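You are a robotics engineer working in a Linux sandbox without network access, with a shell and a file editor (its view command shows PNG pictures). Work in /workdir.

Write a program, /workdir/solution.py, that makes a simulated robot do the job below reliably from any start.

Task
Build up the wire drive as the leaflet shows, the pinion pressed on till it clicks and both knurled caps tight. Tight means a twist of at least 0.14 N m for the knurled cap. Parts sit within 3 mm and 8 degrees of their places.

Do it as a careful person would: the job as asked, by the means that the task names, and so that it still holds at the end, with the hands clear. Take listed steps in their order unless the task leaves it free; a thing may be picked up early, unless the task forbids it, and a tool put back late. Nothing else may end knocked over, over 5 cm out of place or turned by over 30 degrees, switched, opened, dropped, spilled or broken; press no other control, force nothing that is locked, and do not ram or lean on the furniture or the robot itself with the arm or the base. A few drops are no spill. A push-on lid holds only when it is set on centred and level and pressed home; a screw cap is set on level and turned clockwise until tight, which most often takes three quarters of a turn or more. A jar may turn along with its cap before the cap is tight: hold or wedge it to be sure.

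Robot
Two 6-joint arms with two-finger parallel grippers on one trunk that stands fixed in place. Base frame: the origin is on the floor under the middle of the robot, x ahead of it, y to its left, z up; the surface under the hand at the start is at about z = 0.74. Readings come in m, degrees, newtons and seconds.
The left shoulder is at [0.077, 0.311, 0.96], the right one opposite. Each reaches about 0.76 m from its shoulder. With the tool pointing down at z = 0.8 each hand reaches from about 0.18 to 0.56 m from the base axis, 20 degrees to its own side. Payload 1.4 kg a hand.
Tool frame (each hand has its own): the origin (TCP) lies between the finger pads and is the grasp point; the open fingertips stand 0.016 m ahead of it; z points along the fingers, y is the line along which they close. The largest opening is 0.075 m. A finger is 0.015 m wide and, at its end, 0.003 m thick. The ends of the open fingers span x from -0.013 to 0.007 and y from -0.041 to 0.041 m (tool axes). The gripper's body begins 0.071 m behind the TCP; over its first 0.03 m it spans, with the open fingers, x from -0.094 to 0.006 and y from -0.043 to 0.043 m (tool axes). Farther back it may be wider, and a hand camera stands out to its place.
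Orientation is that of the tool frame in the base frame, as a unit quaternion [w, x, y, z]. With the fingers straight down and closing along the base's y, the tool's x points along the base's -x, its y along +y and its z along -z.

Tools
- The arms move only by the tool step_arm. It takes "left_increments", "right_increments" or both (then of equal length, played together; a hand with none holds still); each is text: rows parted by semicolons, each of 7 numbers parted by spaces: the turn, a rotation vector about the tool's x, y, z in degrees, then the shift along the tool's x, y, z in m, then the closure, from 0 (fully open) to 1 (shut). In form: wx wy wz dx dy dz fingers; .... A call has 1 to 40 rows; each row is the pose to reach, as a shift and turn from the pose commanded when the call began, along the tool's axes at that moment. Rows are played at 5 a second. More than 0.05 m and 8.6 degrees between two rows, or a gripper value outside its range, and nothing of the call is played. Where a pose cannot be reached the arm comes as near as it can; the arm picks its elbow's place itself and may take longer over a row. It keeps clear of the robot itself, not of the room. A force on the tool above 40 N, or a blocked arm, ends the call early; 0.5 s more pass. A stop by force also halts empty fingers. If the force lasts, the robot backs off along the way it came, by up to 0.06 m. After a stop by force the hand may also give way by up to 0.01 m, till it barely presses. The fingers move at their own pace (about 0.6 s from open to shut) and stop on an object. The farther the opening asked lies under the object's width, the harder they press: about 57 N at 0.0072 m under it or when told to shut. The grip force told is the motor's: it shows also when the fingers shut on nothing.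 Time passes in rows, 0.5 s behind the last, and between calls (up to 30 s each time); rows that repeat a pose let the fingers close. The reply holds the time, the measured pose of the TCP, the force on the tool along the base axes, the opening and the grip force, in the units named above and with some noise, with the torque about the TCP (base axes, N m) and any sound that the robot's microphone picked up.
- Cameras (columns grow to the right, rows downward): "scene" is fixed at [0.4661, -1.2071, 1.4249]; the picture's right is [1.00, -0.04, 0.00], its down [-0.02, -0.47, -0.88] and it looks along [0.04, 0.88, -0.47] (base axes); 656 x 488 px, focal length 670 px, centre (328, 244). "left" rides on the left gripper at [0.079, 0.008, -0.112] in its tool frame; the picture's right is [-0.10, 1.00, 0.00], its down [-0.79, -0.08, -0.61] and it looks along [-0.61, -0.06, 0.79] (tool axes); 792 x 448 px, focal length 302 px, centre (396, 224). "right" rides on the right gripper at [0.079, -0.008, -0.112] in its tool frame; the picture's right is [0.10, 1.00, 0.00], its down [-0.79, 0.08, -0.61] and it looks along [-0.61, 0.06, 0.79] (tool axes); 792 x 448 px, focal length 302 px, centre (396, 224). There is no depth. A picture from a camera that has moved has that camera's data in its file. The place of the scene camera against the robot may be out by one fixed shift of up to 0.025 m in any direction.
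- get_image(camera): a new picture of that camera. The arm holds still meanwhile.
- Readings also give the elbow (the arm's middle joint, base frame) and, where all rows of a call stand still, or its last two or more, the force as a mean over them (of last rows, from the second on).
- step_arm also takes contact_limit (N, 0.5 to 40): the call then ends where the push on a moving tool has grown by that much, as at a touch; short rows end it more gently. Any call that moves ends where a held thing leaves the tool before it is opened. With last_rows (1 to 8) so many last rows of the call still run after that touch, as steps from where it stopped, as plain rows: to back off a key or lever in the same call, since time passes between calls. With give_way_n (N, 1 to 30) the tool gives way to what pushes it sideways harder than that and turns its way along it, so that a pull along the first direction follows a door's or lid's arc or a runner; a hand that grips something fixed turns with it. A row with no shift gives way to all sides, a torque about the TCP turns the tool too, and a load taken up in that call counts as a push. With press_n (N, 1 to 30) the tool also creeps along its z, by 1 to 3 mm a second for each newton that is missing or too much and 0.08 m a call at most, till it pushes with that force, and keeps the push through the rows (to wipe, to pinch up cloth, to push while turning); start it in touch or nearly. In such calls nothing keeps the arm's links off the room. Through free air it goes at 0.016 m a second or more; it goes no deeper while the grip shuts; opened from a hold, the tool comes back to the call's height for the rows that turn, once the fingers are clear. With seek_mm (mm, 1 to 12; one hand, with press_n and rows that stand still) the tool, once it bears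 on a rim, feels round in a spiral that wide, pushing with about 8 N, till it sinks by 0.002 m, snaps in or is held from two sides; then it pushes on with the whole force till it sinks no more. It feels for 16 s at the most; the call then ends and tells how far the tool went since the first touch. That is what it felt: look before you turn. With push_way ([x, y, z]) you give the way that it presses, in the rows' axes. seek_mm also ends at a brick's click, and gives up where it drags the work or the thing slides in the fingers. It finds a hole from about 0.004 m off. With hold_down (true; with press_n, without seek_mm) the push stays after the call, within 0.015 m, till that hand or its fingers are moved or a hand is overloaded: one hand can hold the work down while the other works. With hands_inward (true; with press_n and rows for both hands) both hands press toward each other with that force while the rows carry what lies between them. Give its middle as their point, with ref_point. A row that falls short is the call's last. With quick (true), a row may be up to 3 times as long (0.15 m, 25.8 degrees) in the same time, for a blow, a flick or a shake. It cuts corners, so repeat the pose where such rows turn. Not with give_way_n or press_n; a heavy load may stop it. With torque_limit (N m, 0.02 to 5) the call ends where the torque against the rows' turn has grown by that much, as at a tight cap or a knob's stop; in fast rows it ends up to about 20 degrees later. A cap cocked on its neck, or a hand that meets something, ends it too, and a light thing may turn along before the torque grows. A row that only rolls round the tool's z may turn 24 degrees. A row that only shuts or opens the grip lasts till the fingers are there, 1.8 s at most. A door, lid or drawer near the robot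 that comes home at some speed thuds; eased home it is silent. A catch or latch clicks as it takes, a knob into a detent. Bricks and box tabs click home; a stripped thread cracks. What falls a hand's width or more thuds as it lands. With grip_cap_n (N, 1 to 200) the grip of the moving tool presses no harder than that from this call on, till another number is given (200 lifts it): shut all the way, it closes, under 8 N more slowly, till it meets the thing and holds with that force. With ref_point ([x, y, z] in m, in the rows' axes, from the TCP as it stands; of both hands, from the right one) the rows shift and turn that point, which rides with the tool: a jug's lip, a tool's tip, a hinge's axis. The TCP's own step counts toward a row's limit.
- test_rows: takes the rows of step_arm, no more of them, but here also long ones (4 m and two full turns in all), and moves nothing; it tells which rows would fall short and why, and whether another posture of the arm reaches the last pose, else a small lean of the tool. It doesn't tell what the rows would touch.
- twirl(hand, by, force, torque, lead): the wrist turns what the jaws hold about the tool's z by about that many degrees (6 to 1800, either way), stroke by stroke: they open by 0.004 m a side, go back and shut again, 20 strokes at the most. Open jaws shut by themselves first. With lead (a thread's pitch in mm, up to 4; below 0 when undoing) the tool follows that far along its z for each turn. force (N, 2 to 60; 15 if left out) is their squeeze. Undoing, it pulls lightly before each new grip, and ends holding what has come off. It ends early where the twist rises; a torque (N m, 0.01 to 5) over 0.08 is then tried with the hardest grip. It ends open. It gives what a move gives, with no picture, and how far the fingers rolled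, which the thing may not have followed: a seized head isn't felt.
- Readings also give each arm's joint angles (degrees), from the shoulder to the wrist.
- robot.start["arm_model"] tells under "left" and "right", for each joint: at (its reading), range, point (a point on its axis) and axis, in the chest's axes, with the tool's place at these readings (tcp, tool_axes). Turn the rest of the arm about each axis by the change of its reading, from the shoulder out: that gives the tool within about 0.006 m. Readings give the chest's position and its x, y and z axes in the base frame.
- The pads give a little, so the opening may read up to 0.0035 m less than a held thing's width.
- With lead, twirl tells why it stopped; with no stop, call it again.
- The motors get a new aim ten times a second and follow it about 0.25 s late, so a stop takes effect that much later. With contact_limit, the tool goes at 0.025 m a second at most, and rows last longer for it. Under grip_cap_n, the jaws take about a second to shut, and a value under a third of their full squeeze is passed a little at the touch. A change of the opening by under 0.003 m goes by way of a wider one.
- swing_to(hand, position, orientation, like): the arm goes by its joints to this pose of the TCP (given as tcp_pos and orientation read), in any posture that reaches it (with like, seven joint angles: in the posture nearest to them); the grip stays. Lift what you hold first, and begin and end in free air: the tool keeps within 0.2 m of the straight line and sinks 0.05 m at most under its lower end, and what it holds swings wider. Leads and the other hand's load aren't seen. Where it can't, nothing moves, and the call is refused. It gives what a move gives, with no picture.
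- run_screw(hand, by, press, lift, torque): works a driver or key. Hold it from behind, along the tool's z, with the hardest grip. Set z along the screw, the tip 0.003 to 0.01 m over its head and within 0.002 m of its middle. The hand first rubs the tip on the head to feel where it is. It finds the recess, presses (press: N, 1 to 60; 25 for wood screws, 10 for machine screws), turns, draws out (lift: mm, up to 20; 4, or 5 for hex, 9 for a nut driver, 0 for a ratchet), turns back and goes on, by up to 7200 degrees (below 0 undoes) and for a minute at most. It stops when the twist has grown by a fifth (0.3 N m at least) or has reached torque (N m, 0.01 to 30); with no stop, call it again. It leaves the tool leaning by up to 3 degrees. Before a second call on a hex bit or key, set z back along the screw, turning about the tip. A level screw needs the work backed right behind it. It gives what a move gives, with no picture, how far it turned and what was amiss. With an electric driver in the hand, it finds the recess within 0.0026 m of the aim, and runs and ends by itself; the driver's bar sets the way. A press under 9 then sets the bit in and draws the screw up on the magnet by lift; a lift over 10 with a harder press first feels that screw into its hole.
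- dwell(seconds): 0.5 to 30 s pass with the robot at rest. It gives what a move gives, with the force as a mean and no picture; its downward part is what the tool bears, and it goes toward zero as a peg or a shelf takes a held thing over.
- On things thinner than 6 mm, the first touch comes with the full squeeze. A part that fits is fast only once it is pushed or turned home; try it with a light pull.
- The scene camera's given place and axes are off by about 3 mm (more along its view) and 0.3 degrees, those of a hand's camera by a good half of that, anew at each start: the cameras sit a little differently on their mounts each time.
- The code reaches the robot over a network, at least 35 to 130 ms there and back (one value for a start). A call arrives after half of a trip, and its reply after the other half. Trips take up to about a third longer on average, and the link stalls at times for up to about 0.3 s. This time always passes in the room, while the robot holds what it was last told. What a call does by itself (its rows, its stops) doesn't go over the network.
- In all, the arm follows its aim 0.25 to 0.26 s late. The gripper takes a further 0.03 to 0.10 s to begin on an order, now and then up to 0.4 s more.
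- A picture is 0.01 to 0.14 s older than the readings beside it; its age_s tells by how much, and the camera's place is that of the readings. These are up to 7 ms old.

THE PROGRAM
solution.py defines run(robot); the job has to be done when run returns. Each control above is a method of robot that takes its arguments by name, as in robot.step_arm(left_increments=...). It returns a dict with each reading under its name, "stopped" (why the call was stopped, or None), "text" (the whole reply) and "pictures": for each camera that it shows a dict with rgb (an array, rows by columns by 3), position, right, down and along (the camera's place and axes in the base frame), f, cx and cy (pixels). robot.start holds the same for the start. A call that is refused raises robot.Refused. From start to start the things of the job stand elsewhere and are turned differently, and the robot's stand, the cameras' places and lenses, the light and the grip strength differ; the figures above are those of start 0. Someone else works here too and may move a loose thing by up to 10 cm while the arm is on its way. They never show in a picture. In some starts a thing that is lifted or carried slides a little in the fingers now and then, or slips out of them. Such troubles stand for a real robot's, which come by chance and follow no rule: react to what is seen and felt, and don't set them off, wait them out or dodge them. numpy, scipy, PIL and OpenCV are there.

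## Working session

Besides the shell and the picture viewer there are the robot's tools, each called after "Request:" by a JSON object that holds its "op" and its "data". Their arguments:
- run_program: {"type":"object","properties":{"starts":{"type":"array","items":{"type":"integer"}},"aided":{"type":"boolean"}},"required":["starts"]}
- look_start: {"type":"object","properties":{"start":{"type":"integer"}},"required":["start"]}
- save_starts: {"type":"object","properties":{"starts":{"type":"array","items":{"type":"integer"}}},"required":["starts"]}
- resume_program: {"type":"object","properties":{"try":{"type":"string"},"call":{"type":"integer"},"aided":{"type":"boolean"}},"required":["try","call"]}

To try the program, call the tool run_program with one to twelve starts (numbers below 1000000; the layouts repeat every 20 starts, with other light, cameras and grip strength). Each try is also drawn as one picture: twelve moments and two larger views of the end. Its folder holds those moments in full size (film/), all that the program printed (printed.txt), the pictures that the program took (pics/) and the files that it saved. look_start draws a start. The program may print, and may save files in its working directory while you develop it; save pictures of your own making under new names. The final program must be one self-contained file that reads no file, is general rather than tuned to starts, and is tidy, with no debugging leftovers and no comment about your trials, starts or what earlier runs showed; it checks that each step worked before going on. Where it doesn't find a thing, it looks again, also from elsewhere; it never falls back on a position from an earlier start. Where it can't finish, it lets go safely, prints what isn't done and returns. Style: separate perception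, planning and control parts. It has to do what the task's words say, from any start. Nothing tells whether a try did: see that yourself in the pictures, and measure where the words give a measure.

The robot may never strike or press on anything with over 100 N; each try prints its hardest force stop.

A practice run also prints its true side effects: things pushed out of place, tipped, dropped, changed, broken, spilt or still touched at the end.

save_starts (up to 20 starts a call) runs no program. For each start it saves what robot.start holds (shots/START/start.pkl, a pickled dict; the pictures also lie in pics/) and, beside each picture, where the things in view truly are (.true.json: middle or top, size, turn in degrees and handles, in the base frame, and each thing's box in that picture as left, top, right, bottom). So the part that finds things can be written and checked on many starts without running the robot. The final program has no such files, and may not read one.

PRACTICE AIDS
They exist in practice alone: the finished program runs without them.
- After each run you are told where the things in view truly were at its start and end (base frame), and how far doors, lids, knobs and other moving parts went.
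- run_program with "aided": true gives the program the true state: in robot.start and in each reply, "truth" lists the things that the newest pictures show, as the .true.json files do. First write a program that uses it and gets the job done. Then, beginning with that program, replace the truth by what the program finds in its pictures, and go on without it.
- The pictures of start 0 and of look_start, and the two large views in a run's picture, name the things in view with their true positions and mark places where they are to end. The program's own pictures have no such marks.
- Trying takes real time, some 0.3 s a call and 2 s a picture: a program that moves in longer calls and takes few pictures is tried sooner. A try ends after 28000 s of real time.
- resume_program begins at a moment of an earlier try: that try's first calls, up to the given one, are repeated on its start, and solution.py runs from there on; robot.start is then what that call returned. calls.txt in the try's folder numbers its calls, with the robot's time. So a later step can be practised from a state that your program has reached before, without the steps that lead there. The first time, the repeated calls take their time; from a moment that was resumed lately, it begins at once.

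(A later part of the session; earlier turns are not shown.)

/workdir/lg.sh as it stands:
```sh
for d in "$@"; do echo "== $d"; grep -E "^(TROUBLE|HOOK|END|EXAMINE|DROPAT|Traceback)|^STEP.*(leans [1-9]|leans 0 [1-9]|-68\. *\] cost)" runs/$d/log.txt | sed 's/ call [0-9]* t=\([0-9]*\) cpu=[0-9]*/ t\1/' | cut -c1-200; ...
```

Request:
{"op": "run_program", "data": {"starts": [100,101,102,103,104,105]}}

```text
start 100: the program ran to its end; ended at 931 s after 442 calls; force stops 0; side effects: none; picture: runs/040_start100/film.png
truly, at the start (base frame, m): brass wire guide middle [0.49, -0.235, 0.766], turned -90.0 degrees; blue wire guide middle [0.49, -0.295, 0.766], turned -90.0 degrees; drive gear middle [0.429, 0.21, 0.751], turned -58.0 degrees; feed roll middle [0.441, 0.043, 0.746], turned -86.0 degrees; inlet pressure arm middle [0.632, -0.236, 0.756], turned -100.0 degrees; tensioner middle [0.452, -0.426, 0.751], turned 146.0 degrees; drive gear middle [0.525, 0.18, 0.751], turned -112.0 degrees; feed roll middle [0.592, 0.178, 0.746], turned -76.0 degrees; outlet pressure arm middle [0.625, -0.413, 0.756], turned -111.0 degrees; tensioner middle [0.556, -0.295, 0.751], turned 156.0 degrees; motor pinion middle [0.438, 0.101, 0.75], turned -95.0 degrees; knurled cap middle [0.47, 0.285, 0.748], turned -114.0 degrees; knurled cap middle [0.658, 0.375, 0.748], turned -64.0 degrees
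truly, at the end (base frame, m): brass wire guide middle [0.539, -0.05, 0.817], turned -90.0 degrees; blue wire guide middle [0.539, 0.042, 0.817], turned -89.0 degrees; drive gear middle [0.52, -0.018, 0.819], turned -79.0 degrees; feed roll middle [0.52, -0.082, 0.823], turned -95.0 degrees; inlet pressure arm middle [0.559, -0.008, 0.824], turned -90.0 degrees; tensioner middle [0.555, 0.018, 0.834], turned -90.0 degrees; drive gear middle [0.52, -0.082, 0.819], turned -129.0 degrees; feed roll middle [0.519, -0.018, 0.823], turned -116.0 degrees; outlet pressure arm middle [0.56, -0.092, 0.824], turned -90.0 degrees; tensioner middle [0.555, -0.118, 0.834], turned -90.0 degrees; motor pinion middle [0.506, -0.05, 0.819], turned -114.0 degrees; knurled cap middle [0.52, -0.018, 0.839], turned -153.0 degrees; knurled cap middle [0.52, -0.082, 0.839], turned -114.0 degrees

start 101: the program ran to its end; ended at 979 s after 457 calls; force stops 0; side effects: none; picture: runs/040_start101/film.png
truly, at the start (base frame, m): brass wire guide middle [0.49, -0.235, 0.766], turned -90.0 degrees; blue wire guide middle [0.49, -0.295, 0.766], turned -90.0 degrees; drive gear middle [0.412, 0.193, 0.751], turned -112.0 degrees; feed roll middle [0.564, 0.145, 0.746], turned -94.0 degrees; inlet pressure arm middle [0.616, -0.213, 0.756], turned -116.0 degrees; tensioner middle [0.463, -0.384, 0.751], turned -157.0 degrees; drive gear middle [0.502, 0.266, 0.751], turned -124.0 degrees; feed roll middle [0.643, 0.189, 0.746], turned -92.0 degrees; outlet pressure arm middle [0.638, -0.322, 0.756], turned -77.0 degrees; tensioner middle [0.565, -0.33, 0.751], turned -176.0 degrees; motor pinion middle [0.458, 0.014, 0.75], turned -67.0 degrees; knurled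 cap middle [0.581, 0.22, 0.748], turned -75.0 degrees; knurled cap middle [0.661, 0.354, 0.748], turned -99.0 degrees
truly, at the end (base frame, m): brass wire guide middle [0.539, -0.05, 0.817], turned -90.0 degrees; blue wire guide middle [0.539, 0.042, 0.817], turned -91.0 degrees; drive gear middle [0.52, -0.082, 0.819], turned -147.0 degrees; feed roll middle [0.519, -0.082, 0.823], turned -123.0 degrees; inlet pressure arm middle [0.56, -0.008, 0.824], turned -90.0 degrees; tensioner middle [0.555, 0.018, 0.834], turned -90.0 degrees; drive gear middle [0.52, -0.018, 0.819], turned -152.0 degrees; feed roll middle [0.52, -0.018, 0.823], turned -137.0 degrees; outlet pressure arm middle [0.56, -0.092, 0.824], turned -90.0 degrees; tensioner middle [0.555, -0.118, 0.834], turned -90.0 degrees; motor pinion middle [0.506, -0.05, 0.819], turned 71.0 degrees; knurled cap middle [0.52, -0.018, 0.839], turned -109.0 degrees; knurled cap middle [0.52, -0.082, 0.839], turned -148.0 degrees

start 102: the program ran to its end; ended at 920 s after 394 calls; force stops 0; side effects: drive arm is still touched; picture: runs/040_start102/film.png
truly, at the start (base frame, m): brass wire guide middle [0.49, -0.235, 0.766], turned -90.0 degrees; blue wire guide middle [0.49, -0.295, 0.766], turned -90.0 degrees; drive gear middle [0.466, 0.221, 0.751], turned -60.0 degrees; feed roll middle [0.55, 0.125, 0.746], turned -77.0 degrees; inlet pressure arm middle [0.559, -0.268, 0.756], turned -109.0 degrees; tensioner middle [0.495, -0.456, 0.751], turned 170.0 degrees; drive gear middle [0.475, 0.298, 0.751], turned -99.0 degrees; feed roll middle [0.61, 0.213, 0.746], turned -89.0 degrees; outlet pressure arm middle [0.705, -0.311, 0.756], turned -93.0 degrees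; tensioner middle [0.602, -0.427, 0.751], turned 158.0 degrees; motor pinion middle [0.443, 0.12, 0.75], turned -124.0 degrees; knurled cap middle [0.536, 0.297, 0.748], turned -95.0 degrees; knurled cap middle [0.513, 0.358, 0.748], turned -72.0 degrees
truly, at the end (base frame, m): brass wire guide middle [0.539, -0.05, 0.817], turned -90.0 degrees; blue wire guide middle [0.539, 0.042, 0.817], turned -89.0 degrees; drive gear middle [0.52, -0.018, 0.819], turned -80.0 degrees; feed roll middle [0.52, -0.018, 0.823], turned -118.0 degrees; inlet pressure arm middle [0.56, -0.008, 0.824], turned -91.0 degrees; tensioner middle [0.495, -0.456, 0.751], turned 170.0 degrees; drive gear middle [0.52, -0.082, 0.819], turned -139.0 degrees; feed roll middle [0.521, -0.082, 0.823], turned -119.0 degrees; outlet pressure arm middle [0.554, -0.098, 0.869], turned -87.0 degrees; tensioner middle [0.602, -0.427, 0.751], turned 158.0 degrees; motor pinion middle [0.506, -0.05, 0.819], turned -144.0 degrees; knurled cap middle [0.52, -0.082, 0.839], turned -135.0 degrees; knurled cap middle [0.52, -0.018, 0.839], turned -112.0 degrees; leaflet middle [0.817, -0.014, 0.873], turned -104.0 degrees
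Not done: to fit: outlet pressure arm, tensioner, tensioner (a pose is out of reach)
Not done: to clear the hands (a pose is out of reach)

start 103: the program ran to its end; ended at 942 s after 427 calls; force stops 0; side effects: none; picture: runs/040_start103/film.png
truly, at the start (base frame, m): brass wire guide middle [0.49, -0.235, 0.766], turned -90.0 degrees; blue wire guide middle [0.49, -0.295, 0.766], turned -90.0 degrees; drive gear middle [0.545, 0.119, 0.751], turned -81.0 degrees; feed roll middle [0.627, 0.133, 0.746], turned -82.0 degrees; inlet pressure arm middle [0.572, -0.269, 0.756], turned -77.0 degrees; tensioner middle [0.417, -0.287, 0.751], turned -152.0 degrees; drive gear middle [0.387, 0.185, 0.751], turned -107.0 degrees; feed roll middle [0.569, 0.217, 0.746], turned -107.0 degrees; outlet pressure arm middle [0.708, -0.339, 0.756], turned -70.0 degrees; tensioner middle [0.564, -0.388, 0.751], turned 165.0 degrees; motor pinion middle [0.435, 0.119, 0.75], turned -95.0 degrees; knurled cap middle [0.474, 0.238, 0.748], turned -96.0 degrees; knurled cap middle [0.546, 0.303, 0.748], turned -94.0 degrees
truly, at the end (base frame, m): brass wire guide middle [0.539, -0.05, 0.817], turned -90.0 degrees; blue wire guide middle [0.539, 0.042, 0.817], turned -91.0 degrees; drive gear middle [0.52, -0.018, 0.819], turned -101.0 degrees; feed roll middle [0.52, -0.081, 0.823], turned -101.0 degrees; inlet pressure arm middle [0.559, -0.008, 0.824], turned -88.0 degrees; tensioner middle [0.555, 0.018, 0.834], turned -90.0 degrees; drive gear middle [0.52, -0.082, 0.819], turned -138.0 degrees; feed roll middle [0.519, -0.018, 0.823], turned -157.0 degrees; outlet pressure arm middle [0.56, -0.092, 0.824], turned -90.0 degrees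; tensioner middle [0.555, -0.118, 0.834], turned -90.0 degrees; motor pinion middle [0.506, -0.05, 0.819], turned -115.0 degrees; knurled cap middle [0.52, -0.082, 0.839], turned -125.0 degrees; knurled cap middle [0.52, -0.018, 0.839], turned -134.0 degrees

start 104: the program ran to its end; ended at 1030 s after 477 calls; force stops 0; side effects: none; picture: runs/040_start104/film.png
truly, at the start (base frame, m): brass wire guide middle [0.49, -0.235, 0.766], turned -90.0 degrees; blue wire guide middle [0.49, -0.295, 0.766], turned -90.0 degrees; drive gear middle [0.494, 0.217, 0.751], turned -115.0 degrees; feed roll middle [0.563, 0.148, 0.746], turned -97.0 degrees; inlet pressure arm middle [0.627, -0.138, 0.756], turned -92.0 degrees; tensioner middle [0.458, -0.414, 0.751], turned -177.0 degrees; drive gear middle [0.439, 0.284, 0.751], turned -82.0 degrees; feed roll middle [0.666, 0.159, 0.746], turned -78.0 degrees; outlet pressure arm middle [0.576, -0.292, 0.756], turned -74.0 degrees; tensioner middle [0.612, -0.421, 0.751], turned -179.0 degrees; motor pinion middle [0.417, 0.144, 0.75], turned -121.0 degrees; knurled cap middle [0.5, 0.28, 0.748], turned -105.0 degrees; knurled cap middle [0.572, 0.287, 0.748], turned -112.0 degrees
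truly, at the end (base frame, m): brass wire guide middle [0.539, -0.05, 0.817], turned -90.0 degrees; blue wire guide middle [0.539, 0.042, 0.817], turned -90.0 degrees; drive gear middle [0.52, -0.018, 0.819], turned -144.0 degrees; feed roll middle [0.519, -0.018, 0.823], turned -133.0 degrees; inlet pressure arm middle [0.56, -0.008, 0.824], turned -90.0 degrees; tensioner middle [0.554, 0.018, 0.834], turned -90.0 degrees; drive gear middle [0.52, -0.082, 0.819], turned -123.0 degrees; feed roll middle [0.52, -0.083, 0.823], turned -99.0 degrees; outlet pressure arm middle [0.56, -0.092, 0.824], turned -90.0 degrees; tensioner middle [0.555, -0.118, 0.834], turned -90.0 degrees; motor pinion middle [0.506, -0.05, 0.819], turned -141.0 degrees; knurled cap middle [0.52, -0.082, 0.839], turned -145.0 degrees; knurled cap middle [0.52, -0.018, 0.839], turned -145.0 degrees

start 105: the program ran to its end; ended at 1100 s after 239 calls; force stops 0; side effects: none; picture: runs/040_start105/film.png
truly, at the start (base frame, m): brass wire guide middle [0.49, -0.235, 0.766], turned -90.0 degrees; blue wire guide middle [0.49, -0.295, 0.766], turned -90.0 degrees; drive gear middle [0.38, 0.168, 0.751], turned -104.0 degrees; feed roll middle [0.457, 0.003, 0.746], turned -59.0 degrees; inlet pressure arm middle [0.571, -0.249, 0.756], turned -83.0 degrees; tensioner middle [0.439, -0.38, 0.751], turned 175.0 degrees; drive gear middle [0.507, 0.289, 0.751], turned -106.0 degrees; feed roll middle [0.642, 0.228, 0.746], turned -54.0 degrees; outlet pressure arm middle [0.602, -0.399, 0.756], turned -86.0 degrees; tensioner middle [0.512, -0.408, 0.751], turned 161.0 degrees; motor pinion middle [0.611, 0.026, 0.75], turned -116.0 degrees; knurled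 cap middle [0.535, 0.201, 0.748], turned -65.0 degrees; knurled cap middle [0.707, 0.298, 0.748], turned -121.0 degrees
truly, at the end (base frame, m): brass wire guide middle [0.49, -0.235, 0.766], turned -90.0 degrees; blue wire guide middle [0.49, -0.295, 0.766], turned -90.0 degrees; drive gear middle [0.38, 0.168, 0.751], turned -104.0 degrees; feed roll middle [0.457, 0.003, 0.746], turned -59.0 degrees; inlet pressure arm middle [0.571, -0.249, 0.756], turned -83.0 degrees; tensioner middle [0.439, -0.38, 0.751], turned 175.0 degrees; drive gear middle [0.507, 0.289, 0.751], turned -106.0 degrees; feed roll middle [0.642, 0.228, 0.746], turned -54.0 degrees; outlet pressure arm middle [0.602, -0.399, 0.756], turned -86.0 degrees; tensioner middle [0.512, -0.408, 0.751], turned 161.0 degrees; motor pinion middle [0.611, 0.026, 0.75], turned -116.0 degrees; knurled cap middle [0.535, 0.201, 0.748], turned -65.0 degrees; knurled cap middle [0.707, 0.298, 0.748], turned -121.0 degrees
Not done: to fit: pinion, drive gear, drive gear, feed roll, feed roll, blue wire guide, brass wire guide, knurled cap, knurled cap, inlet pressure arm, outlet pressure arm, tensioner, tensioner (the fingers missed the part)
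```

```bash
cd /workdir && ./lg.sh 040_start100 040_start101 040_start102 040_start103 040_start104 040_start105
```

```text
== 040_start100
END t931
== 040_start101
END t979
== 040_start102
TROUBLE the part is no longer where it was t839
EXAMINE outlet pressure arm [ 105.7 -249.2  -52.2] 3 [227, 226, 226] [ 107.2 -246.6  -53.6] lean 0.4  t873
TROUBLE a pose is out of reach t920
TROUBLE a pose is out of reach t920
TROUBLE a pose is out of reach t920
TROUBLE a pose is out of reach t920
TROUBLE a pose is out of reach t920
TROUBLE a pose is out of reach t920
TROUBLE a pose is out of reach t920
TROUBLE a pose is out of reach t920
TROUBLE a pose is out of reach t920
TROUBLE a pose is out of reach t920
TROUBLE a pose is out of reach t920
TROUBLE a pose is out of reach t920
TROUBLE a pose is out of reach t920
TROUBLE a pose is out of reach t920
TROUBLE a pose is out of reach t920
TROUBLE a pose is out of reach t920
TROUBLE a pose is out of reach t920
TROUBLE a pose is out of reach t920
TROUBLE a pose is out of reach t920
END t920
== 040_start103
END t942
== 040_start104
TROUBLE the part is no longer where it was t369
HOOK inlet pressure arm right [ 117.4 -116.3  -68. ] [-14.5 -58.2   0. ] t794
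STEP inlet pressure arm right hold 2 45 30 leans 0 0 yaws -1 20 from [ 106.3 -162.7  -68. ] to [ -80. -100.  -68.] cost 35 t824
END t1030
== 040_start105
TROUBLE no grip suits the part t96
EXAMINE pinion [-41.6  66.6   2.7] 3 [-15] [-59.5  22.7  14.6] lean 126.6  t150
EXAMINE pinion [194.4 -50.4 -50.5] 1 [16, 14] [195.8 -56.5 -49.5] lean 42.1  t186
EXAMINE pinion [226.5  16.7 -53.2] 0 [] t202
EXAMINE pinion [-33.5 111.5  11.6] 3 [-24] [-22.9 123.4   7.2] lean 107.0  t233
EXAMINE pinion [ 54.6 -38.2  20.6] 3 [] t284
EXAMINE pinion [258.8 122.8 -51.5] 0 [] t298
EXAMINE pinion [-42.8  53.    6.9] 3 [-28, -23] [-62.9  15.4  14.8] lean 129.7  t324
EXAMINE pinion [-143.7  215.1  -53.7] 3 [14] [-143.3  215.5  -53.9] lean 20.5  t358
EXAMINE pinion [-54.7  80.3  10.2] 3 [-21] [-44.3   9.1  19. ] lean 70.3  t385
EXAMINE pinion [ 91.   75.4 -58.7] 3 [14, 6] [ 90.6  76.2 -58.3] lean 6.7  t425
EXAMINE pinion [-41.3 -93.6  17.9] 3 [-34] [-49.6 -38.9  22. ] lean 67.9  t456
EXAMINE pinion [ 148.4 -154.4  -53.5] 3 [-26, -30, -20, -4, -25, 0] [ 156.3 -190.   -53.9] lean 51.7  t498
EXAMINE pinion [217.  -21.7 -50.3] 1 [16, 15] [196.2 -54.  -51.1] lean 44.7  t537
EXAMINE pinion [ 156.5 -265.7  -59.4] 3 [19, -22, 10, -53, 6, -6] [ 140.1 -243.6  -57.4] lean 44.2  t568
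EXAMINE pinion [-39.2 -99.6  14.7] 3 [-35] [-50.1 -45.1  28.9] lean 75.6  t611
EXAMINE pinion [ 139.1 -262.9  -53.6] 3 [29, 26, 30, -3, 31] [ 141.8 -243.2  -58.4] lean 48.6  t650
EXAMINE pinion [227.4  10.4 -50.8] 0 [] t671
TROUBLE the part was not found t671
EXAMINE pinion [ 145.4 -254.1  -53.5] 3 [16, 20, 26, -3, 7] [ 156.1 -190.9  -50.5] lean 48.3  t708
EXAMINE pinion [ 168.6 -128.   -54.7] 2 [-6, 23, 24, 10] [166.  -94.4 -39.5] lean 36.6  t748
EXAMINE pinion [ 156.2 -196.9  -47.8] 3 [26, 16, 14, 19, 2, 34] [ 129.8 -233.8  -44.5] lean 46.2  t786
EXAMINE pinion [-41.2 -93.2  18. ] 3 [-26, -29] [-47.4 -35.2  17.5] lean 68.5  t826
EXAMINE pinion [ 136.4 -188.5  -53.6] 3 [7, -35, -25, -2, -18] [ 152.9 -246.6  -68.4] lean 45.4  t867
EXAMINE pinion [207.3 -51.8 -51.6] 1 [21, 16] [181.2 -97.6 -50.2] lean 44.1  t907
EXAMINE pinion [ 165.7 -267.3  -56.2] 3 [-19, 24, 0, -2, -32, -23] [ 140.4 -244.2  -58.7] lean 45.7  t935
EXAMINE pinion [-39.2 -99.6  15.2] 3 [-40] [-50.6 -44.8  30.3] lean 75.3  t975
EXAMINE pinion [ 121.  -255.1  -42.8] 3 [-6, 20, 6, 43, -14, 9] [ 137.5 -243.   -54.7] lean 43.6  t1011
STEP pinion right hold 0 0 70 leans 44 15 yaws 3 -80 from [ 131.  -240.9  -58.1] to [-140.  -280.   -64.2] cost 158 t1011
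TROUBLE the fingers missed the part t1041
EXAMINE pinion [ 153.8 -205.   -51.4] 3 [20, -20, 36, -34, 0, 14] [ 136.9 -218.8  -41.4] lean 46.7  t1064
STEP pinion right hold 0 0 75 leans 47 20 yaws -3 -80 from [ 130.1 -216.4  -48.1] to [-140. -280.  -63.] cost 165 t1064
TROUBLE the fingers missed the part t1095
END t1100
```

```bash
cd /workdir && cat src/h_hand.py src/i_look.py
```

```text
# ----------------------------------------------------------------------------
# Control: the arms with their grippers and cameras
# ----------------------------------------------------------------------------

class Trouble(Exception):
    """Something did not go as planned. Its `weight` tells how many attempts it uses up."""

    weight = 1


class BadMove(Trouble):
    """A move failed that may well fail again if it is made in the same way."""


class NoPath(BadMove):
    """The hand cannot get to a place."""


class Hopeless(Trouble):
    """A part shows from nowhere, or lies where the hands cannot get at it."""

    weight = 4


def camera_pose(picture):
    axes = np.transpose([picture["right"], picture["down"], picture["along"]])
    return pose(picture["position"], Rotation.from_matrix(axes).as_matrix())


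class Hand:
    """`reading` and `command` are the tool's poses as the robot has them; `tool` is its true pose in
    the housing's frame, with the `correction` from the last picture. `held` is the pose of the
    `load` in the tool's frame."""

    ROW_TURN, MOST_ROWS = 7.5, 40

    def __init__(self, robot, side, calibration):
        self.robot, self.side, self.calibration = robot, side, calibration
        self.chain = calibration.chains[side]
        self.opening, self.load, self.hold, self.held, self.partner = FULL_OPENING, None, None, None, None
        self.note(robot.start)
        self.command, self.is_anchored, self.correction = self.reading, False, np.eye(4)
        picture = robot.start["pictures"][side]
        self.stated_mount = self.mount = inverse(self.reading) @ camera_pose(picture)
        self.fingers_found = False
        self.find_fingers(picture)

    def note(self, reply):
        w, x, y, z = reply[self.side + "_orientation"]
        self.angles = np.radians(reply[self.side + "_joint angles"])[Chain.USED]
        self.note_pose(pose(reply[self.side + "_tcp_pos"], Rotation.from_quat([x, y, z, w]).as_matrix()))
        self.force = np.array(reply[self.side + "_force"]) #D
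        self.gap, self.torque = reply[self.side + "_finger_gap"], reply[self.side + "_wrist_torque"]
        self.stopped, self.text = reply["stopped"], reply["text"]

    def note_pose(self, reading):
        self.reading = reading
        self.angles = self.chain.solve([reading], self.angles)[0][0]

    @property
    def tool(self):
        return self.correction @ self.calibration.tools(self.side, self.angles)

    @property
    def load_frame(self):
        return self.tool @ self.held

    def has_load_at(self, frame):
        """Whether the load is seen at this place; the camera judges direction better than distance."""
        offset, ray = (self.load_frame - frame)[:3, 3], unit((frame - self.tool @ self.mount)[:3, 3])
        return np.linalg.norm(np.cross(offset, ray)) < 0.9 * MM and abs(offset @ ray) < 3.2 * MM

    def burden(self):
        """What the hand holds, as a list of (shape, pose)."""
        return [(self.load.kind.shape, self.load_frame)] if self.load else []

    def cloud(self):
        carried_along = [apply(self.held, self.load.kind.shape.cloud)] if self.load else []
        return np.vstack([hand_cloud(max(self.gap, self.opening))] + carried_along)

    def find_fingers(self, picture):
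        """Corrects the camera's place on the gripper by where the fingers show in its picture."""
        doubt = carried(spread(1.5, 0.05), inverse(self.stated_mount))
        fit = search_shape(View(picture, self.stated_mount), finger_pair(self.gap), [np.eye(4)], doubt)
        log('fingers %.2f' % fit.score, mmd(np.eye(4), fit.frame)) #D
        if fit.score > 0.7:
            self.mount, self.fingers_found = inverse(fit.frame) @ self.stated_mount, True

    def photograph(self):
        picture = self.robot.get_image(camera=self.side)["pictures"][self.side]
        self.note_pose(camera_pose(picture) @ inverse(self.stated_mount))
        if not self.fingers_found and self.opening == FULL_OPENING:
            self.find_fingers(picture)
        return picture

    def view_of(self, picture, things=(), tool=None):
        """A picture of this hand's camera, with the hand and these (shape, pose) as its screens."""
        tool = self.tool if tool is None else tool
        screens = fingers_at(tool, self.gap) + [(PALM, tool)] + list(things)
        return View(picture, tool @ self.mount, [(shape, frame, 1.2 * MM) for shape, frame in screens])

    def send(self, control, path, **arguments):
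        """Calls a control that leads the commanded pose along the path; tells whether it got to the end."""
        try:
            reply = control(**arguments)
        except self.robot.Refused as refusal:
            self.command, self.is_anchored = self.reading, False
            raise NoPath(f"the robot refused a move: {refusal}") from refusal
        self.note(reply)
        self.partner.note(reply)
        log('   ', self.side[0], 'rows' if 'hand' not in arguments else 'swing', len(path) - 1, {k: v for k, v in arguments.items() if np.ndim(v) == 0 and not isinstance(v, str)} or '', 'miss', mm(self.reading[:3, 3] - path[-1][:3, 3]), 'F', self.force, 'T', np.array(self.torque) * 100, 'gap %.1f' % (self.gap * 1e3), extra(self)) #D
        if not self.stopped:
            self.command = path[-1]
        elif "row's line" in self.stopped:
            passed = [blend(a, b, share) for a, b in zip(path, path[1:]) for share in np.linspace(0, 1, 9)]
            self.command = min(passed, key=lambda frame: np.dot(distance_between(frame, self.reading), (1, MM)))
        else:
            self.command, self.partner.is_anchored = self.reading, False
        if self.stopped or distance_between(self.command, self.reading)[0] > 8 * MM:
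            self.is_anchored = False
        if self.load and not self.opening and (self.gap < self.hold.width / 3 or "left the tool" in self.text):
            self.load = None
            raise Trouble("the part slipped out of the fingers")
        return not self.stopped

    def play(self, readings, **options):
        """Sends the arm through these poses, one a row, and tells whether it got to the end."""
        closure = np.clip(1 - self.opening / FULL_OPENING, 0, 1)
        for first in range(0, len(readings), self.MOST_ROWS):
            path = [self.command] + readings[first:first + self.MOST_ROWS]
            steps = [step_between(self.command, reading) for reading in path[1:]]
            rows = ";".join(" ".join(f"{v:.5f}" for v in (*np.degrees(s[3:]), *s[:3], closure)) for s in steps)
            if not self.send(self.robot.step_arm, path, **{self.side + "_increments": rows}, **options):
                return False
        return True

    def anchor(self):
        """Rows are steps from the commanded pose, which no reading tells and a stop leaves in doubt.
        This sets it anew; the hand must be in free air."""
        if not self.is_anchored and self.chain.room(self.angles) > 10:
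            x, y, z, w = Rotation.from_matrix(self.command[:3, :3]).as_quat()
            like = np.zeros(7)
            like[Chain.USED] = np.degrees(self.angles)
            self.is_anchored = True
            with contextlib.suppress(NoPath):
                self.send(self.robot.swing_to, [self.command] * 2, hand=self.side, like=like.tolist(),
                          position=self.command[:3, 3].tolist(), orientation=[w, x, y, z])

    def follow(self, postures, pace=35 * MM):
        """Moves through free air along straight lines in joint space, easing in and out."""
        self.anchor()
        corners = np.vstack([self.angles, postures])
        fine = np.vstack([np.linspace(a, b, 20, endpoint=False) for a, b in zip(corners, corners[1:])] + [corners[-1]])
        tools = self.chain.tool(fine)
        moves = np.array([distance_between(a, b) for a, b in zip(tools, tools[1:])])
        progress = np.r_[0, np.cumsum(np.maximum(moves[:, 0] / pace, moves[:, 1] / self.ROW_TURN))]
        lengths = np.r_[0.4, np.ones(int(np.ceil(progress[-1]))), 0.45, 0.15, 0.0]
        marks = np.cumsum(lengths) / lengths.sum() * progress[-1]
        rows = self.chain.tool(np.transpose([np.interp(marks, progress, joint) for joint in fine.T]))
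        if not self.play(list(rows)):
            raise BadMove("the arm met something on its way")
        self.anchor()
        if distance_between(rows[-1], self.reading)[0] > 14 * MM:
            self.command = self.reading
            raise NoPath("the arm fell short of its aim")

    def line(self, *targets, pace=8 * MM, turn_pace=5.0, onward=False, **options):
        """Moves the tool along straight lines through these true poses. Going `onward`, the way that
        it came, it will trail its command much as it does now, and aims off for that."""
        lead = onward * 0.8 * (self.command - self.reading)[:3, 3]
        postures, reached = self.calibration.readings_for(self.side, inverse(self.correction) @ targets, self.angles)
        if not reached.all():
            raise BadMove("a pose is out of reach")
        corners, rows = [self.command] + [shifted(tool, lead) for tool in self.chain.tool(postures)], []
        for start, end in zip(corners, corners[1:]):
            count = 1 + int(np.max(np.divide(distance_between(start, end), (pace, turn_pace))))
            rows += [blend(start, end, (k + 1) / count) for k in range(count)]
        return self.play(rows, **options)

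    def reach(self, *targets, closely=True, **options):
        """Like line, but makes up for ending a little off, and tells whether the tool got there."""
        self.line(*targets, **options)
        log('  at grip', mmd(targets[-1], self.tool)) #D
        for slack, onward in (((1.8 if closely else 3.0) * MM, True), (3.0 * MM, False)):
            if slack < distance_between(self.tool, targets[-1])[0] < 5.5 * MM:
                self.line(targets[-1], onward=onward, contact_limit=10)
                log('  at grip', mmd(targets[-1], self.tool)) #D
        return distance_between(self.tool, targets[-1])[0] < 3.5 * MM

    def carry(self, *frames, **options):
        """Moves the load along straight lines through these poses."""
        return self.line(*(frame @ inverse(self.held) for frame in frames), **options)

    def relax(self):
        """Takes the strain out of the arm."""
        self.line(self.tool, pace=4 * MM)

    def set_opening(self, opening, **options):
        self.opening = opening
        self.play([self.command], **options)

    def grasp(self, width, force):
        """Shuts the fingers, and tells whether they hold something that wide; if not, opens them again."""
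        opening = self.opening
        self.set_opening(0.0, grip_cap_n=force)
        if abs(self.gap + 1.3 * MM - width) < 2.5 * MM:
            return True
        self.set_opening(opening)
        return False

    def heard(self, *sounds):
        return any(sound in line for line in self.text.splitlines() if line.startswith("heard") for sound in sounds)


class Rig:
    """Both hands. One works at a time, while the other waits out of its way."""

    PARKING = ((0.25, 0.46, 1.0), 20, 0)

    def __init__(self, robot):
        self.calibration = Calibration({side: Chain(robot.start, side) for side in ("right", "left")})
        self.hands = {side: Hand(robot, side, self.calibration) for side in self.calibration.chains}
        for hand, partner in itertools.permutations(self.hands.values()):
            hand.partner = partner
        self.scene, self.planner, self.active = Scene(), Planner(self.calibration), None

    def terrain(self, without=None):
        return Terrain(self.scene.things(without))

    def station(self, hand, position, yaw, tilt, midline=0.0):
        """A pose that is given in the base frame for the left hand, and mirrored for the right."""
        x, y, z = position
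        if hand.side == "right":
            y, yaw = midline - y, -yaw
        return inverse(self.calibration.housing) @ pose((x, y, z), tool_rotation(yaw, tilt))

    def travel(self, hand, goal):
        if self.active is not hand:
            self.park()
        self.active, hand.correction = hand, np.eye(4)
        postures = self.planner.route(hand.side, hand.angles, goal, hand.cloud(), self.terrain())
        if postures is None:
            raise NoPath("there is no free path")
        hand.follow(postures)

    def park(self):
        if self.active:
            self.travel(self.active, self.station(self.active, *self.PARKING))
        self.active = None


# ----------------------------------------------------------------------------
# Perception: looking with the hands' cameras, and keeping the scene up to date
# ----------------------------------------------------------------------------

class Surveyor:
    # Poses of the left hand in the base frame: position, yaw and tilt.
    LOOKOUTS = [((0.36, 0.10, 0.99), -15, 5), ((0.42, 0.01, 0.89), -35, 30), ((0.53, 0.13, 0.93), -70, 18),
                ((0.50, 0.24, 0.96), 0, 22), ((0.36, 0.29, 0.98), 0, 0), ((0.52, 0.33, 0.87), -25, 35),
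                ((0.575, 0.14, 0.85), -80, 40)]
    MIDLINE = -0.05
    # A direction in the camera's axes that leads well past the fingers.
    SIGHT_LINE = unit((0, -0.3, 1))

    def __init__(self, rig):
        self.rig, self.scene, self.calibration = rig, rig.scene, rig.calibration

    def observe(self, hand):
        """Takes a picture, and refines the calibration and the hand's pose by the housing in it."""
        picture, hand.correction = hand.photograph(), np.eye(4)
        landmark, others = self.scene.landmark()
        view = hand.view_of(picture, others + hand.burden())
        if self.calibration.sightings:
            fit = search_shape(view, landmark, [np.eye(4)], 4 * self.calibration.doubt(hand.side, hand.angles), 4)
        else:
            fit = find_housing(view)
        log('  housing %.2f %d' % (fit.score, fit.count), mmd(np.eye(4), fit.frame)) #D
        if fit.score > 0.55 and fit.count > 60:
            seen = inverse(hand.tool) @ fit.frame
            self.calibration.add(hand.side, hand.angles, seen, fit.covariance)
            hand.correction = inverse(hand.tool @ seen)
        keep(hand, picture, self.scene) #D
        return picture

    def look_round(self, hand):
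        """Yields a picture from each lookout that the hand can get to."""
        hand.opening = FULL_OPENING
        for lookout in self.LOOKOUTS:
            with contextlib.suppress(NoPath):
                self.rig.travel(hand, self.rig.station(hand, *lookout, self.MIDLINE))
                yield self.observe(hand)

    def survey(self):
        """Lets each hand look over its half of the bench."""
        for hand in self.rig.hands.values():
            pictures = [(picture, hand.angles) for picture in self.look_round(hand)]
            for picture, angles in pictures if self.calibration.sightings else ():
                self.take_stock(hand, picture, self.calibration.tools(hand.side, angles))
        if not self.calibration.sightings:
            raise Trouble("the housing was not found")
        for part in self.scene.loose: log('have', part.kind.name, '%.2f' % part.score, mm(part.frame[:3, 3]), round(yaw_of(part.frame)), truly(part.kind, part.frame)) #D

    def close_ups(self, place, distance, without=None):
        """Yields up to three views of a place from different sides, from so far away or else from farther."""
        terrain, around, options = self.rig.terrain(), place + Shape.spokes(UP, 8) * 15 * MM, []
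        rotations = [tool_rotation(yaw, tilt) for yaw in range(-120, 121, 20) for tilt in (-25, -10, 5, 20, 35)]
        for hand, extra in itertools.product(self.rig.hands.values(), (0.0, 0.04, 0.09)):
            sighted = apply(hand.mount, (distance + extra) * self.SIGHT_LINE)
            tools = np.array([pose(place - r @ sighted, r) for r in rotations])
            costs = self.rig.planner.strain(hand.side, tools, 0.0) + 12 * (hand is not self.rig.active) + 300 * extra
            free = np.isfinite(costs) & (terrain.clearance(tools, hand_cloud(FULL_OPENING)) > 12 * MM)
            for tool, cost in zip(tools[free], costs[free]):
                eye = (tool @ hand.mount)[:3, 3]
                hidden = [shape.hides(apply(inverse(frame), eye), apply(inverse(frame), around))
                          for shape, frame in self.scene.things(without)]
                options.append((cost + 50 * np.any(hidden, axis=0).mean(), hand, tool, unit(eye - place)))
        sides = []
        for _, hand, tool, side in sorted(options, key=lambda option: option[0]):
            if len(sides) < 3 and all(side @ other < np.cos(np.radians(30)) for other in sides):
                hand.opening = FULL_OPENING
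                with contextlib.suppress(NoPath):
                    self.rig.travel(hand, tool)
                    sides.append(side)
                    yield hand.view_of(self.observe(hand), self.scene.things(without))

    def sweep(self):
        """Yields views of the place under the working hand, and then of the whole bench."""
        tip = apply(self.rig.active.tool, FINGERTIP)
        yield from self.close_ups(np.r_[tip[:2], ground_at(tip) + 10 * MM], 0.27)
        for hand in sorted(self.rig.hands.values(), key=lambda hand: hand is not self.rig.active):
            for picture in self.look_round(hand):
                yield hand.view_of(picture, self.scene.things())

    def search(self, kind):
        """Looks for a missing part, however it may lie, and enters it in the scene."""
        misleading = []

        def suspect(points):
            return np.all(np.linalg.norm(points[:, None] - np.reshape(misleading, (-1, 3)), axis=2) > 25 * MM, axis=1)

        for view in self.sweep():
            for part in StrayFinder(view, kind).find(suspect)[:1]:
                if self.examine(part):
                    return
                misleading.append(part.middle)

    def examine(self, part):
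        """Looks closely at what may be a missing part. If it is, enters it in the scene and says so."""
        self.scene.loose.append(part)
        try:
            finders = [StrayFinder(view, part.kind) for view in self.close_ups(part.middle, 0.19, part)]
        finally:
            self.scene.loose.remove(part)

        def near(points):
            return np.linalg.norm(points - part.middle, axis=1) < 25 * MM + part.kind.shape.size

        fits = [joint_fit(finders, guess.frame) for finder in finders for guess in finder.find(near)[:2]]
        frame, merit = max(fits, key=lambda fit: fit[1], default=(None, 0))
        log('EXAMINE', part.kind.name, mm(part.middle), len(finders), [round(m) for _, m in fits], *([mm(apply(frame, part.kind.shape.middle)), 'lean %.1f' % lean_of(frame), truly_any(part.kind, frame)] if fits else []), clock()) #D
        is_there = merit > 12 * max(len(finders), 2)
        if is_there:
            self.scene.add(Part(part.kind, part.kind.settled(part.kind.right_way_up(frame))))
        return is_there

    def take_stock(self, hand, picture, tool=None, area=WORK_AREA):
        """Enters the loose parts that a picture shows in the scene, and strikes out those that are gone."""
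        palette = Palette(hand.view_of(picture, self.scene.fixtures(), tool))
        sightings = []
        for part in list(self.scene.loose):
            if hand.view_of(picture, self.scene.things(part), tool).shows_well(part.kind.shape, part.frame):
                sightings.append(sight_part(palette, part.kind, [part.frame]))
                if sightings[-1].score < 0.07:
                    log('  gone', part.kind.name, mm(part.frame[:3, 3]), '%.2f' % sightings[-1].score) #D
                    self.scene.loose.remove(part)
        for kind in filter(self.scene.unfitted, dict(STEPS)):
            for guesses in palette.guesses(kind, area, 4):
                if not any(sure.score > 0.55 and sure.meets(Part(kind, guesses[0])) for sure in sightings):
                    sightings.append(sight_part(palette, kind, guesses))
        for sighting in sorted(sightings, key=lambda sighting: -sighting.score):
            self.scene.admit(sighting)

    def locate(self, hand, part, reach, look_around=False):
        """Measures a loose part's pose from close by; it is within `reach` mm and degrees of where it was."""
        picture = self.observe(hand)
        hand.correction = np.eye(4)
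        if look_around:
            self.take_stock(hand, picture, area=part.middle[:2] + np.array([[-0.16], [0.16]]))
            if part not in self.scene.loose:
                raise Trouble("the part is no longer where it was")
        view = hand.view_of(picture, self.scene.things(part))
        prior = part.frame
        fit = search_shape(view, part.kind.shape, [prior], resting_doubt(prior, reach))
        log('  locate %.2f %d' % (fit.score, fit.count), mmd(prior, fit.frame), truly(part.kind, fit.frame)) #D
        if fit.score < 0.4:
            self.scene.loose.remove(part)
            raise Trouble("the part is no longer where it was")
        part.frame = slid_to(prior, fit.frame)
        hand.correction = part.frame @ inverse(fit.frame)

    def measure_load(self, hand, lifted=True):
        """Finds how the load sits in the fingers. Their closing may have pushed it; once lifted,
        it may have slid, or even turned."""
        view = hand.view_of(self.observe(hand), self.scene.things())
        shape, prior = hand.load.kind.shape, hand.load_frame
        pinch = inverse(pose(PAD)) @ hand.held
        fit = fit_shape([view], shape, prior, carried(spread(0.6, (0.5, 0.7, 0.7)), pinch), blurs=(2, 1.2, 0.8))
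        slips = [carried(spread((3, 0.7, 3), turns), pinch) for turns in (1, (1, 8, 3))]
        line = '  held %d %.2f %s' % (fit.count, fit.score, mmd(prior, fit.frame)) #D
        for doubt in slips if lifted else [resting_doubt(prior, 3)]:
            other = search_shape(view, shape, [prior], doubt)
            line += ' %.2f %s' % (other.score, mmd(prior, other.frame) + ' SLID' if other.beats(fit, 0.05) else '') #D
            fit = other if other.beats(fit, 0.05) else fit
        log(line, truly(hand.load.kind, fit.frame)) #D
        hand.held = inverse(hand.tool) @ fit.frame

    def inspect(self, hand, part, frame):
        """The fit of a part that should sit at this pose."""
        view, shape = hand.view_of(self.observe(hand), self.scene.things(part)), part.kind.shape
        near = fit_shape([view], shape, frame, spread(1, (0.7, 0.7, 3)))
        far = search_shape(view, shape, [frame], spread(4, 6))
        log('  inspect %.2f %.2f %d' % (near.score, far.score, near.count), mmd(frame, near.frame), mmd(frame, far.frame), truly(part.kind, frame)) #D
        return far if far.beats(near, 0.15) else near
```

```bash
cd /workdir && grep -n "" runs/040_start102/log.txt | sed -n '/STEP outlet/,$p' | cut -c1-260 | tail -60
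```

```text
656:    r rows 14  miss [-1.8 -0.4  3.4] F [ 2.3  1.2 -0.1] T [-3.  0. -1.] gap 62.9 
657:  housing 0.00 0 [0.0 0.0 0.0|0.0 0.0 0.0]
658:  pic 88 call 375 t=839 cpu=181
659:  gone outlet pressure arm [ 196.6 -233.7  -68. ] 0.00
660:TROUBLE the part is no longer where it was call 375 t=839 cpu=183
661:    r rows 7  miss [-0.4 -2.1 -1.3] F [-0.2  0.1 -1.1] T [-1. -1. -2.] gap 74.9 
662:  housing 0.94 43 [1.0 -1.0 -1.7|-0.2 -0.1 -0.1]
663:  pic 89 call 377 t=844 cpu=184
664:    r rows 6  miss [ 0.1 -0.1  1.6] F [-0.1  0.5  1.4] T [1. 1. 3.] gap 74.9 
665:  housing 0.93 45 [-1.5 0.0 -2.1|-0.2 0.0 0.1]
666:  pic 90 call 379 t=864 cpu=202
667:    r rows 10  miss [ 1.8 -0.5  1.2] F [-2.4  1.  -0.6] T [-3. -1. -3.] gap 74.9 
668:  housing 0.76 429 [-0.0 -1.1 -1.6|-0.1 0.1 -0.1]
669:  pic 91 call 381 t=868 cpu=203
670:    r rows 15  miss [-1.2  0.5 -1.1] F [ 2.2 -0.6  0. ] T [ 3. -1.  3.] gap 74.9 
671:  housing 0.00 0 [0.0 0.0 0.0|0.0 0.0 0.0]
672:  pic 92 call 383 t=873 cpu=204
673:EXAMINE outlet pressure arm [ 105.7 -249.2  -52.2] 3 [227, 226, 226] [ 107.2 -246.6  -53.6] lean 0.4  call 383 t=873 cpu=247
674:STEP outlet pressure arm right hold 1 78 35 leans 0 0 yaws -35 0 from [ 133.7 -229.5  -68. ] to [ 52. -13.   0.] cost 15 call 383 t=873 cpu=247
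675:    r rows 16  miss [-0.1 -1.3 -0.1] F [ 1.6 -0.2  0. ] T [-1.  0. -7.] gap 44.1 
676:  housing 0.74 423 [0.2 -1.1 -1.1|-0.1 0.0 -0.1]
677:  pic 93 call 385 t=906 cpu=248
678:  locate 0.74 288 [-0.4 -1.9 -1.3|0.0 0.3 -0.1] 
679:    r rows 3  miss [-1.7 -1.7  1.2] F [-2.9  0.4  0.2] T [-1.  4.  0.] gap 44.1 
680:  housing 0.75 357 [-0.5 0.4 -1.2|-0.0 0.1 0.0]
681:  pic 94 call 387 t=909 cpu=249
682:  locate 0.73 284 [-0.1 2.4 -1.6|-0.0 0.3 0.2] 
683:    r rows 7 {'contact_limit': 15} miss [-0.7  0.3  1.1] F [-4.3  0.5  1.6] T [1. 3. 2.] gap 44.1 
684:  at grip [1.1 1.9 -0.1|0.1 0.1 0.1]
685:    r rows 1 {'contact_limit': 10} miss [-0.5  0.6  0. ] F [-0.2 -1.2 -0.2] T [1. 1. 1.] gap 44.1 
686:  at grip [0.1 0.3 -0.9|0.1 0.1 0.1]
687:    r rows 1 {'grip_cap_n': 200} miss [-0.1  0.2  0. ] F [-4.1  0.2 -0.4] T [ 1.  0. -3.] gap 26.7 
688:  housing 0.71 283 [0.6 -0.7 -1.3|-0.2 0.2 -0.2]
689:  pic 95 call 391 t=914 cpu=250
690:  held 252 0.73 [0.3 -0.2 -0.3|-0.3 -0.0 -0.6] 0.73  
691:    r rows 3 {'contact_limit': 25} miss [-2.2 -0.4 -5.5] F [-1.4  0.5 -2. ] T [ 4. -3.  2.] gap 26.7 
692:    r rows 13  miss [-3.1 -2.6  0.2] F [0.7 0.  0. ] T [-3.  2.  0.] gap 26.7 
693:  housing 0.72 596 [3.9 -0.2 2.4|-0.1 -0.1 0.1]
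694:  pic 96 call 394 t=920 cpu=251
695:  held 252 0.70 [-0.1 -0.4 -0.1|-0.2 0.0 -0.0] 0.70  0.70  
696:TROUBLE a pose is out of reach call 394 t=920 cpu=252
697:TROUBLE a pose is out of reach call 394 t=920 cpu=252
698:TROUBLE a pose is out of reach call 394 t=920 cpu=252
699:TROUBLE a pose is out of reach call 394 t=920 cpu=252
700:TROUBLE a pose is out of reach call 394 t=920 cpu=252
701:TROUBLE a pose is out of reach call 394 t=920 cpu=252
702:TROUBLE a pose is out of reach call 394 t=920 cpu=252
703:TROUBLE a pose is out of reach call 394 t=920 cpu=252
704:TROUBLE a pose is out of reach call 394 t=920 cpu=252
705:TROUBLE a pose is out of reach call 394 t=920 cpu=252
706:TROUBLE a pose is out of reach call 394 t=920 cpu=252
707:TROUBLE a pose is out of reach call 394 t=920 cpu=252
708:TROUBLE a pose is out of reach call 394 t=920 cpu=252
709:TROUBLE a pose is out of reach call 394 t=920 cpu=252
710:TROUBLE a pose is out of reach call 394 t=920 cpu=252
711:TROUBLE a pose is out of reach call 394 t=920 cpu=252
712:TROUBLE a pose is out of reach call 394 t=920 cpu=252
713:TROUBLE a pose is out of reach call 394 t=920 cpu=252
714:TROUBLE a pose is out of reach call 394 t=920 cpu=252
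715:END call 394 t=920 cpu=252
```

```bash
cd /workdir && head -80 runs/040_start105/log.txt | cut -c1-220
```

```text
fingers 0.85 [2.5 -1.3 -5.4|0.0 0.0 -0.0]
fingers 0.96 [1.5 -2.0 0.4|0.0 0.0 0.0]
    r rows 7  miss [0.  0.3 1.2] F [-0.4  0.2  0.5] T [-1.  1. -6.] gap 74.9 
    r swing 1  miss [-0.6  0.4  0.5] F [0.8 0.  0.6] T [ 2.  4. -3.] gap 74.9 
  housing 0.77 274 [-8.3 -8.2 -8.2|-0.6 1.5 2.8]
  pic 1 call 3 t=4 cpu=5
    r rows 9  miss [-0.2 -0.7  1. ] F [ 0.3 -0.9  1.1] T [-1.  1. -2.] gap 74.9 
  housing 0.77 477 [3.4 -0.6 3.2|-0.8 -0.7 -0.3]
  pic 2 call 5 t=11 cpu=6
    r rows 10  miss [ 0.8 -0.2  1.3] F [-2.3 -1.3 -1. ] T [-1.  0.  2.] gap 74.9 
  housing 0.78 414 [1.8 -2.3 -0.2|0.3 -0.4 -0.1]
  pic 3 call 7 t=15 cpu=7
    r rows 14  miss [-1.8  1.1 -0.8] F [2.5 0.8 0.3] T [-4.  2.  5.] gap 74.9 
  housing 0.75 500 [-1.3 -2.5 -2.4|-0.4 0.2 -0.3]
  pic 4 call 9 t=20 cpu=9
    r rows 9  miss [0.7 0.3 0.1] F [0.2 0.3 1.1] T [ 0. -2. -1.] gap 74.9 
  housing 0.73 323 [-2.1 1.3 -3.2|-0.3 0.3 0.1]
  pic 5 call 11 t=24 cpu=10
    r rows 11  miss [-0.9 -0.8  1.6] F [-1.3  0.2  0.8] T [2. 5. 0.] gap 74.9 
  housing 0.71 354 [0.0 1.0 -1.7|-0.4 0.0 0.0]
  pic 6 call 13 t=28 cpu=11
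    r rows 12  miss [-0.2 -0.5  1. ] F [-3.9  0.2  0.3] T [ 0.  2. -4.] gap 74.9 
  housing 0.80 232 [0.4 0.0 1.4|-0.1 -0.1 0.4]
  pic 7 call 15 t=32 cpu=12
  new outlet pressure arm 0.73 [  90.5 -318.4  -68. ] 3 []
  new drive gear 0.59 [-140.2  220.5  -68. ] 0 []
  new blue wire guide 0.53 [ -31.1 -245.1  -50.5] 0 []
  new tensioner 0.52 [   6.5 -316.3  -68. ] -110 []
  new feed roll 0.49 [-64.   53.5 -68. ] 0 []
  new brass wire guide 0.48 [ -31.2 -185.1  -50.5] 0 []
  new tensioner 0.38 [ -76.8 -285.8  -68. ] -95 []
  new pinion 0.35 [  52.9 -211.4  -68. ] 0 []
  new knurled cap 0.82 [ 14.8 255.4 -68. ] 0 []
  new drive gear 0.65 [-14.2 345.5 -68. ] 0 []
  new inlet pressure arm 0.67 [  67.3 -227.   -68. ] 8 ['pinion']
    r rows 19  miss [ 1.  -1.1 -0.9] F [ 1.7 -1.1 -0.1] T [1. 3. 0.] gap 74.9 
    l rows 16  miss [-2.1 -0.2 -0.8] F [ 1.6 -0.8  0.8] T [-1.  2.  1.] gap 75.0 
  housing 0.76 189 [-7.3 -15.3 -0.0|-2.3 0.5 -1.2]
  pic 8 call 18 t=71 cpu=47
    l rows 9  miss [0.8 1.1 2.1] F [ 0.2 -0.1  0.3] T [ 0.  1. -1.] gap 75.0 
    l swing 1  miss [-0.2  1.5  0.6] F [0.5 0.1 0. ] T [7. 2. 2.] gap 75.0 
  housing 0.84 427 [1.2 -1.7 1.0|-0.6 -0.4 -0.0]
  pic 9 call 21 t=76 cpu=48
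    l rows 9  miss [1.1 0.1 1.5] F [-3.8  0.3 -0.8] T [ 1. -1. -1.] gap 75.0 
  housing 0.83 306 [1.2 3.0 -0.1|0.0 -0.5 -0.2]
  pic 10 call 23 t=79 cpu=49
    l rows 14  miss [-0.8 -0.2 -0.6] F [ 1.9 -0.6  0.4] T [1. 4. 3.] gap 75.0 
  housing 0.84 388 [0.3 4.6 -3.0|0.6 -0.1 0.3]
  pic 11 call 25 t=84 cpu=50
    l rows 9  miss [ 0.3 -0.2 -0.8] F [-0.2 -1.  -0.9] T [ 4. -4.  2.] gap 75.0 
  housing 0.76 337 [-1.4 -0.2 -2.1|0.2 0.3 -0.1]
  pic 12 call 27 t=88 cpu=51
    l rows 11  miss [-1.3  0.3 -0.8] F [-2.3 -0.1 -0.3] T [2. 7. 3.] gap 75.0 
  housing 0.81 347 [0.5 0.1 -2.3|0.3 0.1 0.1]
  pic 13 call 29 t=92 cpu=52
    l rows 12  miss [0.5 2.1 1.1] F [-1.1 -0.7  0.8] T [1. 1. 4.] gap 75.0 
  housing 0.89 182 [-0.6 -0.1 0.6|-0.1 0.4 -0.4]
  pic 14 call 31 t=96 cpu=53
  new knurled cap 0.23 [115.9 279.9 -68. ] 0 []
  new knurled cap 0.89 [185.8 350.  -68. ] 0 []
  new feed roll 0.54 [119.7 279.5 -68. ] 0 ['knurled cap']
  new pinion 0.50 [ 89.8  75.8 -68. ] 0 []
have tensioner 0.39 [ -76.8 -285.9  -68. ] -96 
have tensioner 0.52 [   6.5 -316.3  -68. ] -110 
have outlet pressure arm 0.73 [  92.2 -319.5  -68. ] 3 
have inlet pressure arm 0.70 [  66.4 -226.6  -68. ] 8 
have blue wire guide 0.55 [ -30.4 -245.3  -50.5] 0 
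have brass wire guide 0.48 [ -30.8 -186.5  -50.5] -1 
have drive gear 0.66 [-141.9  223.3  -68. ] 0 
have knurled cap 0.90 [184.8 349.5 -68. ] 0 
have knurled cap 0.88 [ 14.8 252.2 -68. ] 0 
have feed roll 0.55 [119.5 279.6 -68. ] 0 
have drive gear 0.66 [-14.6 339.5 -68. ] 0 
have pinion 0.50 [ 89.8  75.8 -68. ] 0 
have feed roll 0.68 [-64.5  52.4 -68. ] 0 
TROUBLE no grip suits the part call 31 t=96 cpu=88
    l rows 13  miss [-0.5 -0.4 -1.9] F [ 0.3 -0.1 -0.1] T [ 1. -2.  1.] gap 75.0 
  housing 0.84 469 [-0.8 -1.6 0.2|-0.0 0.3 -0.1]
  pic 15 call 33 t=129 cpu=90
    l rows 8  miss [-0.3 -0.1  0.4] F [-0.3  0.4  0.6] T [-1.  0.  2.] gap 75.0 
```

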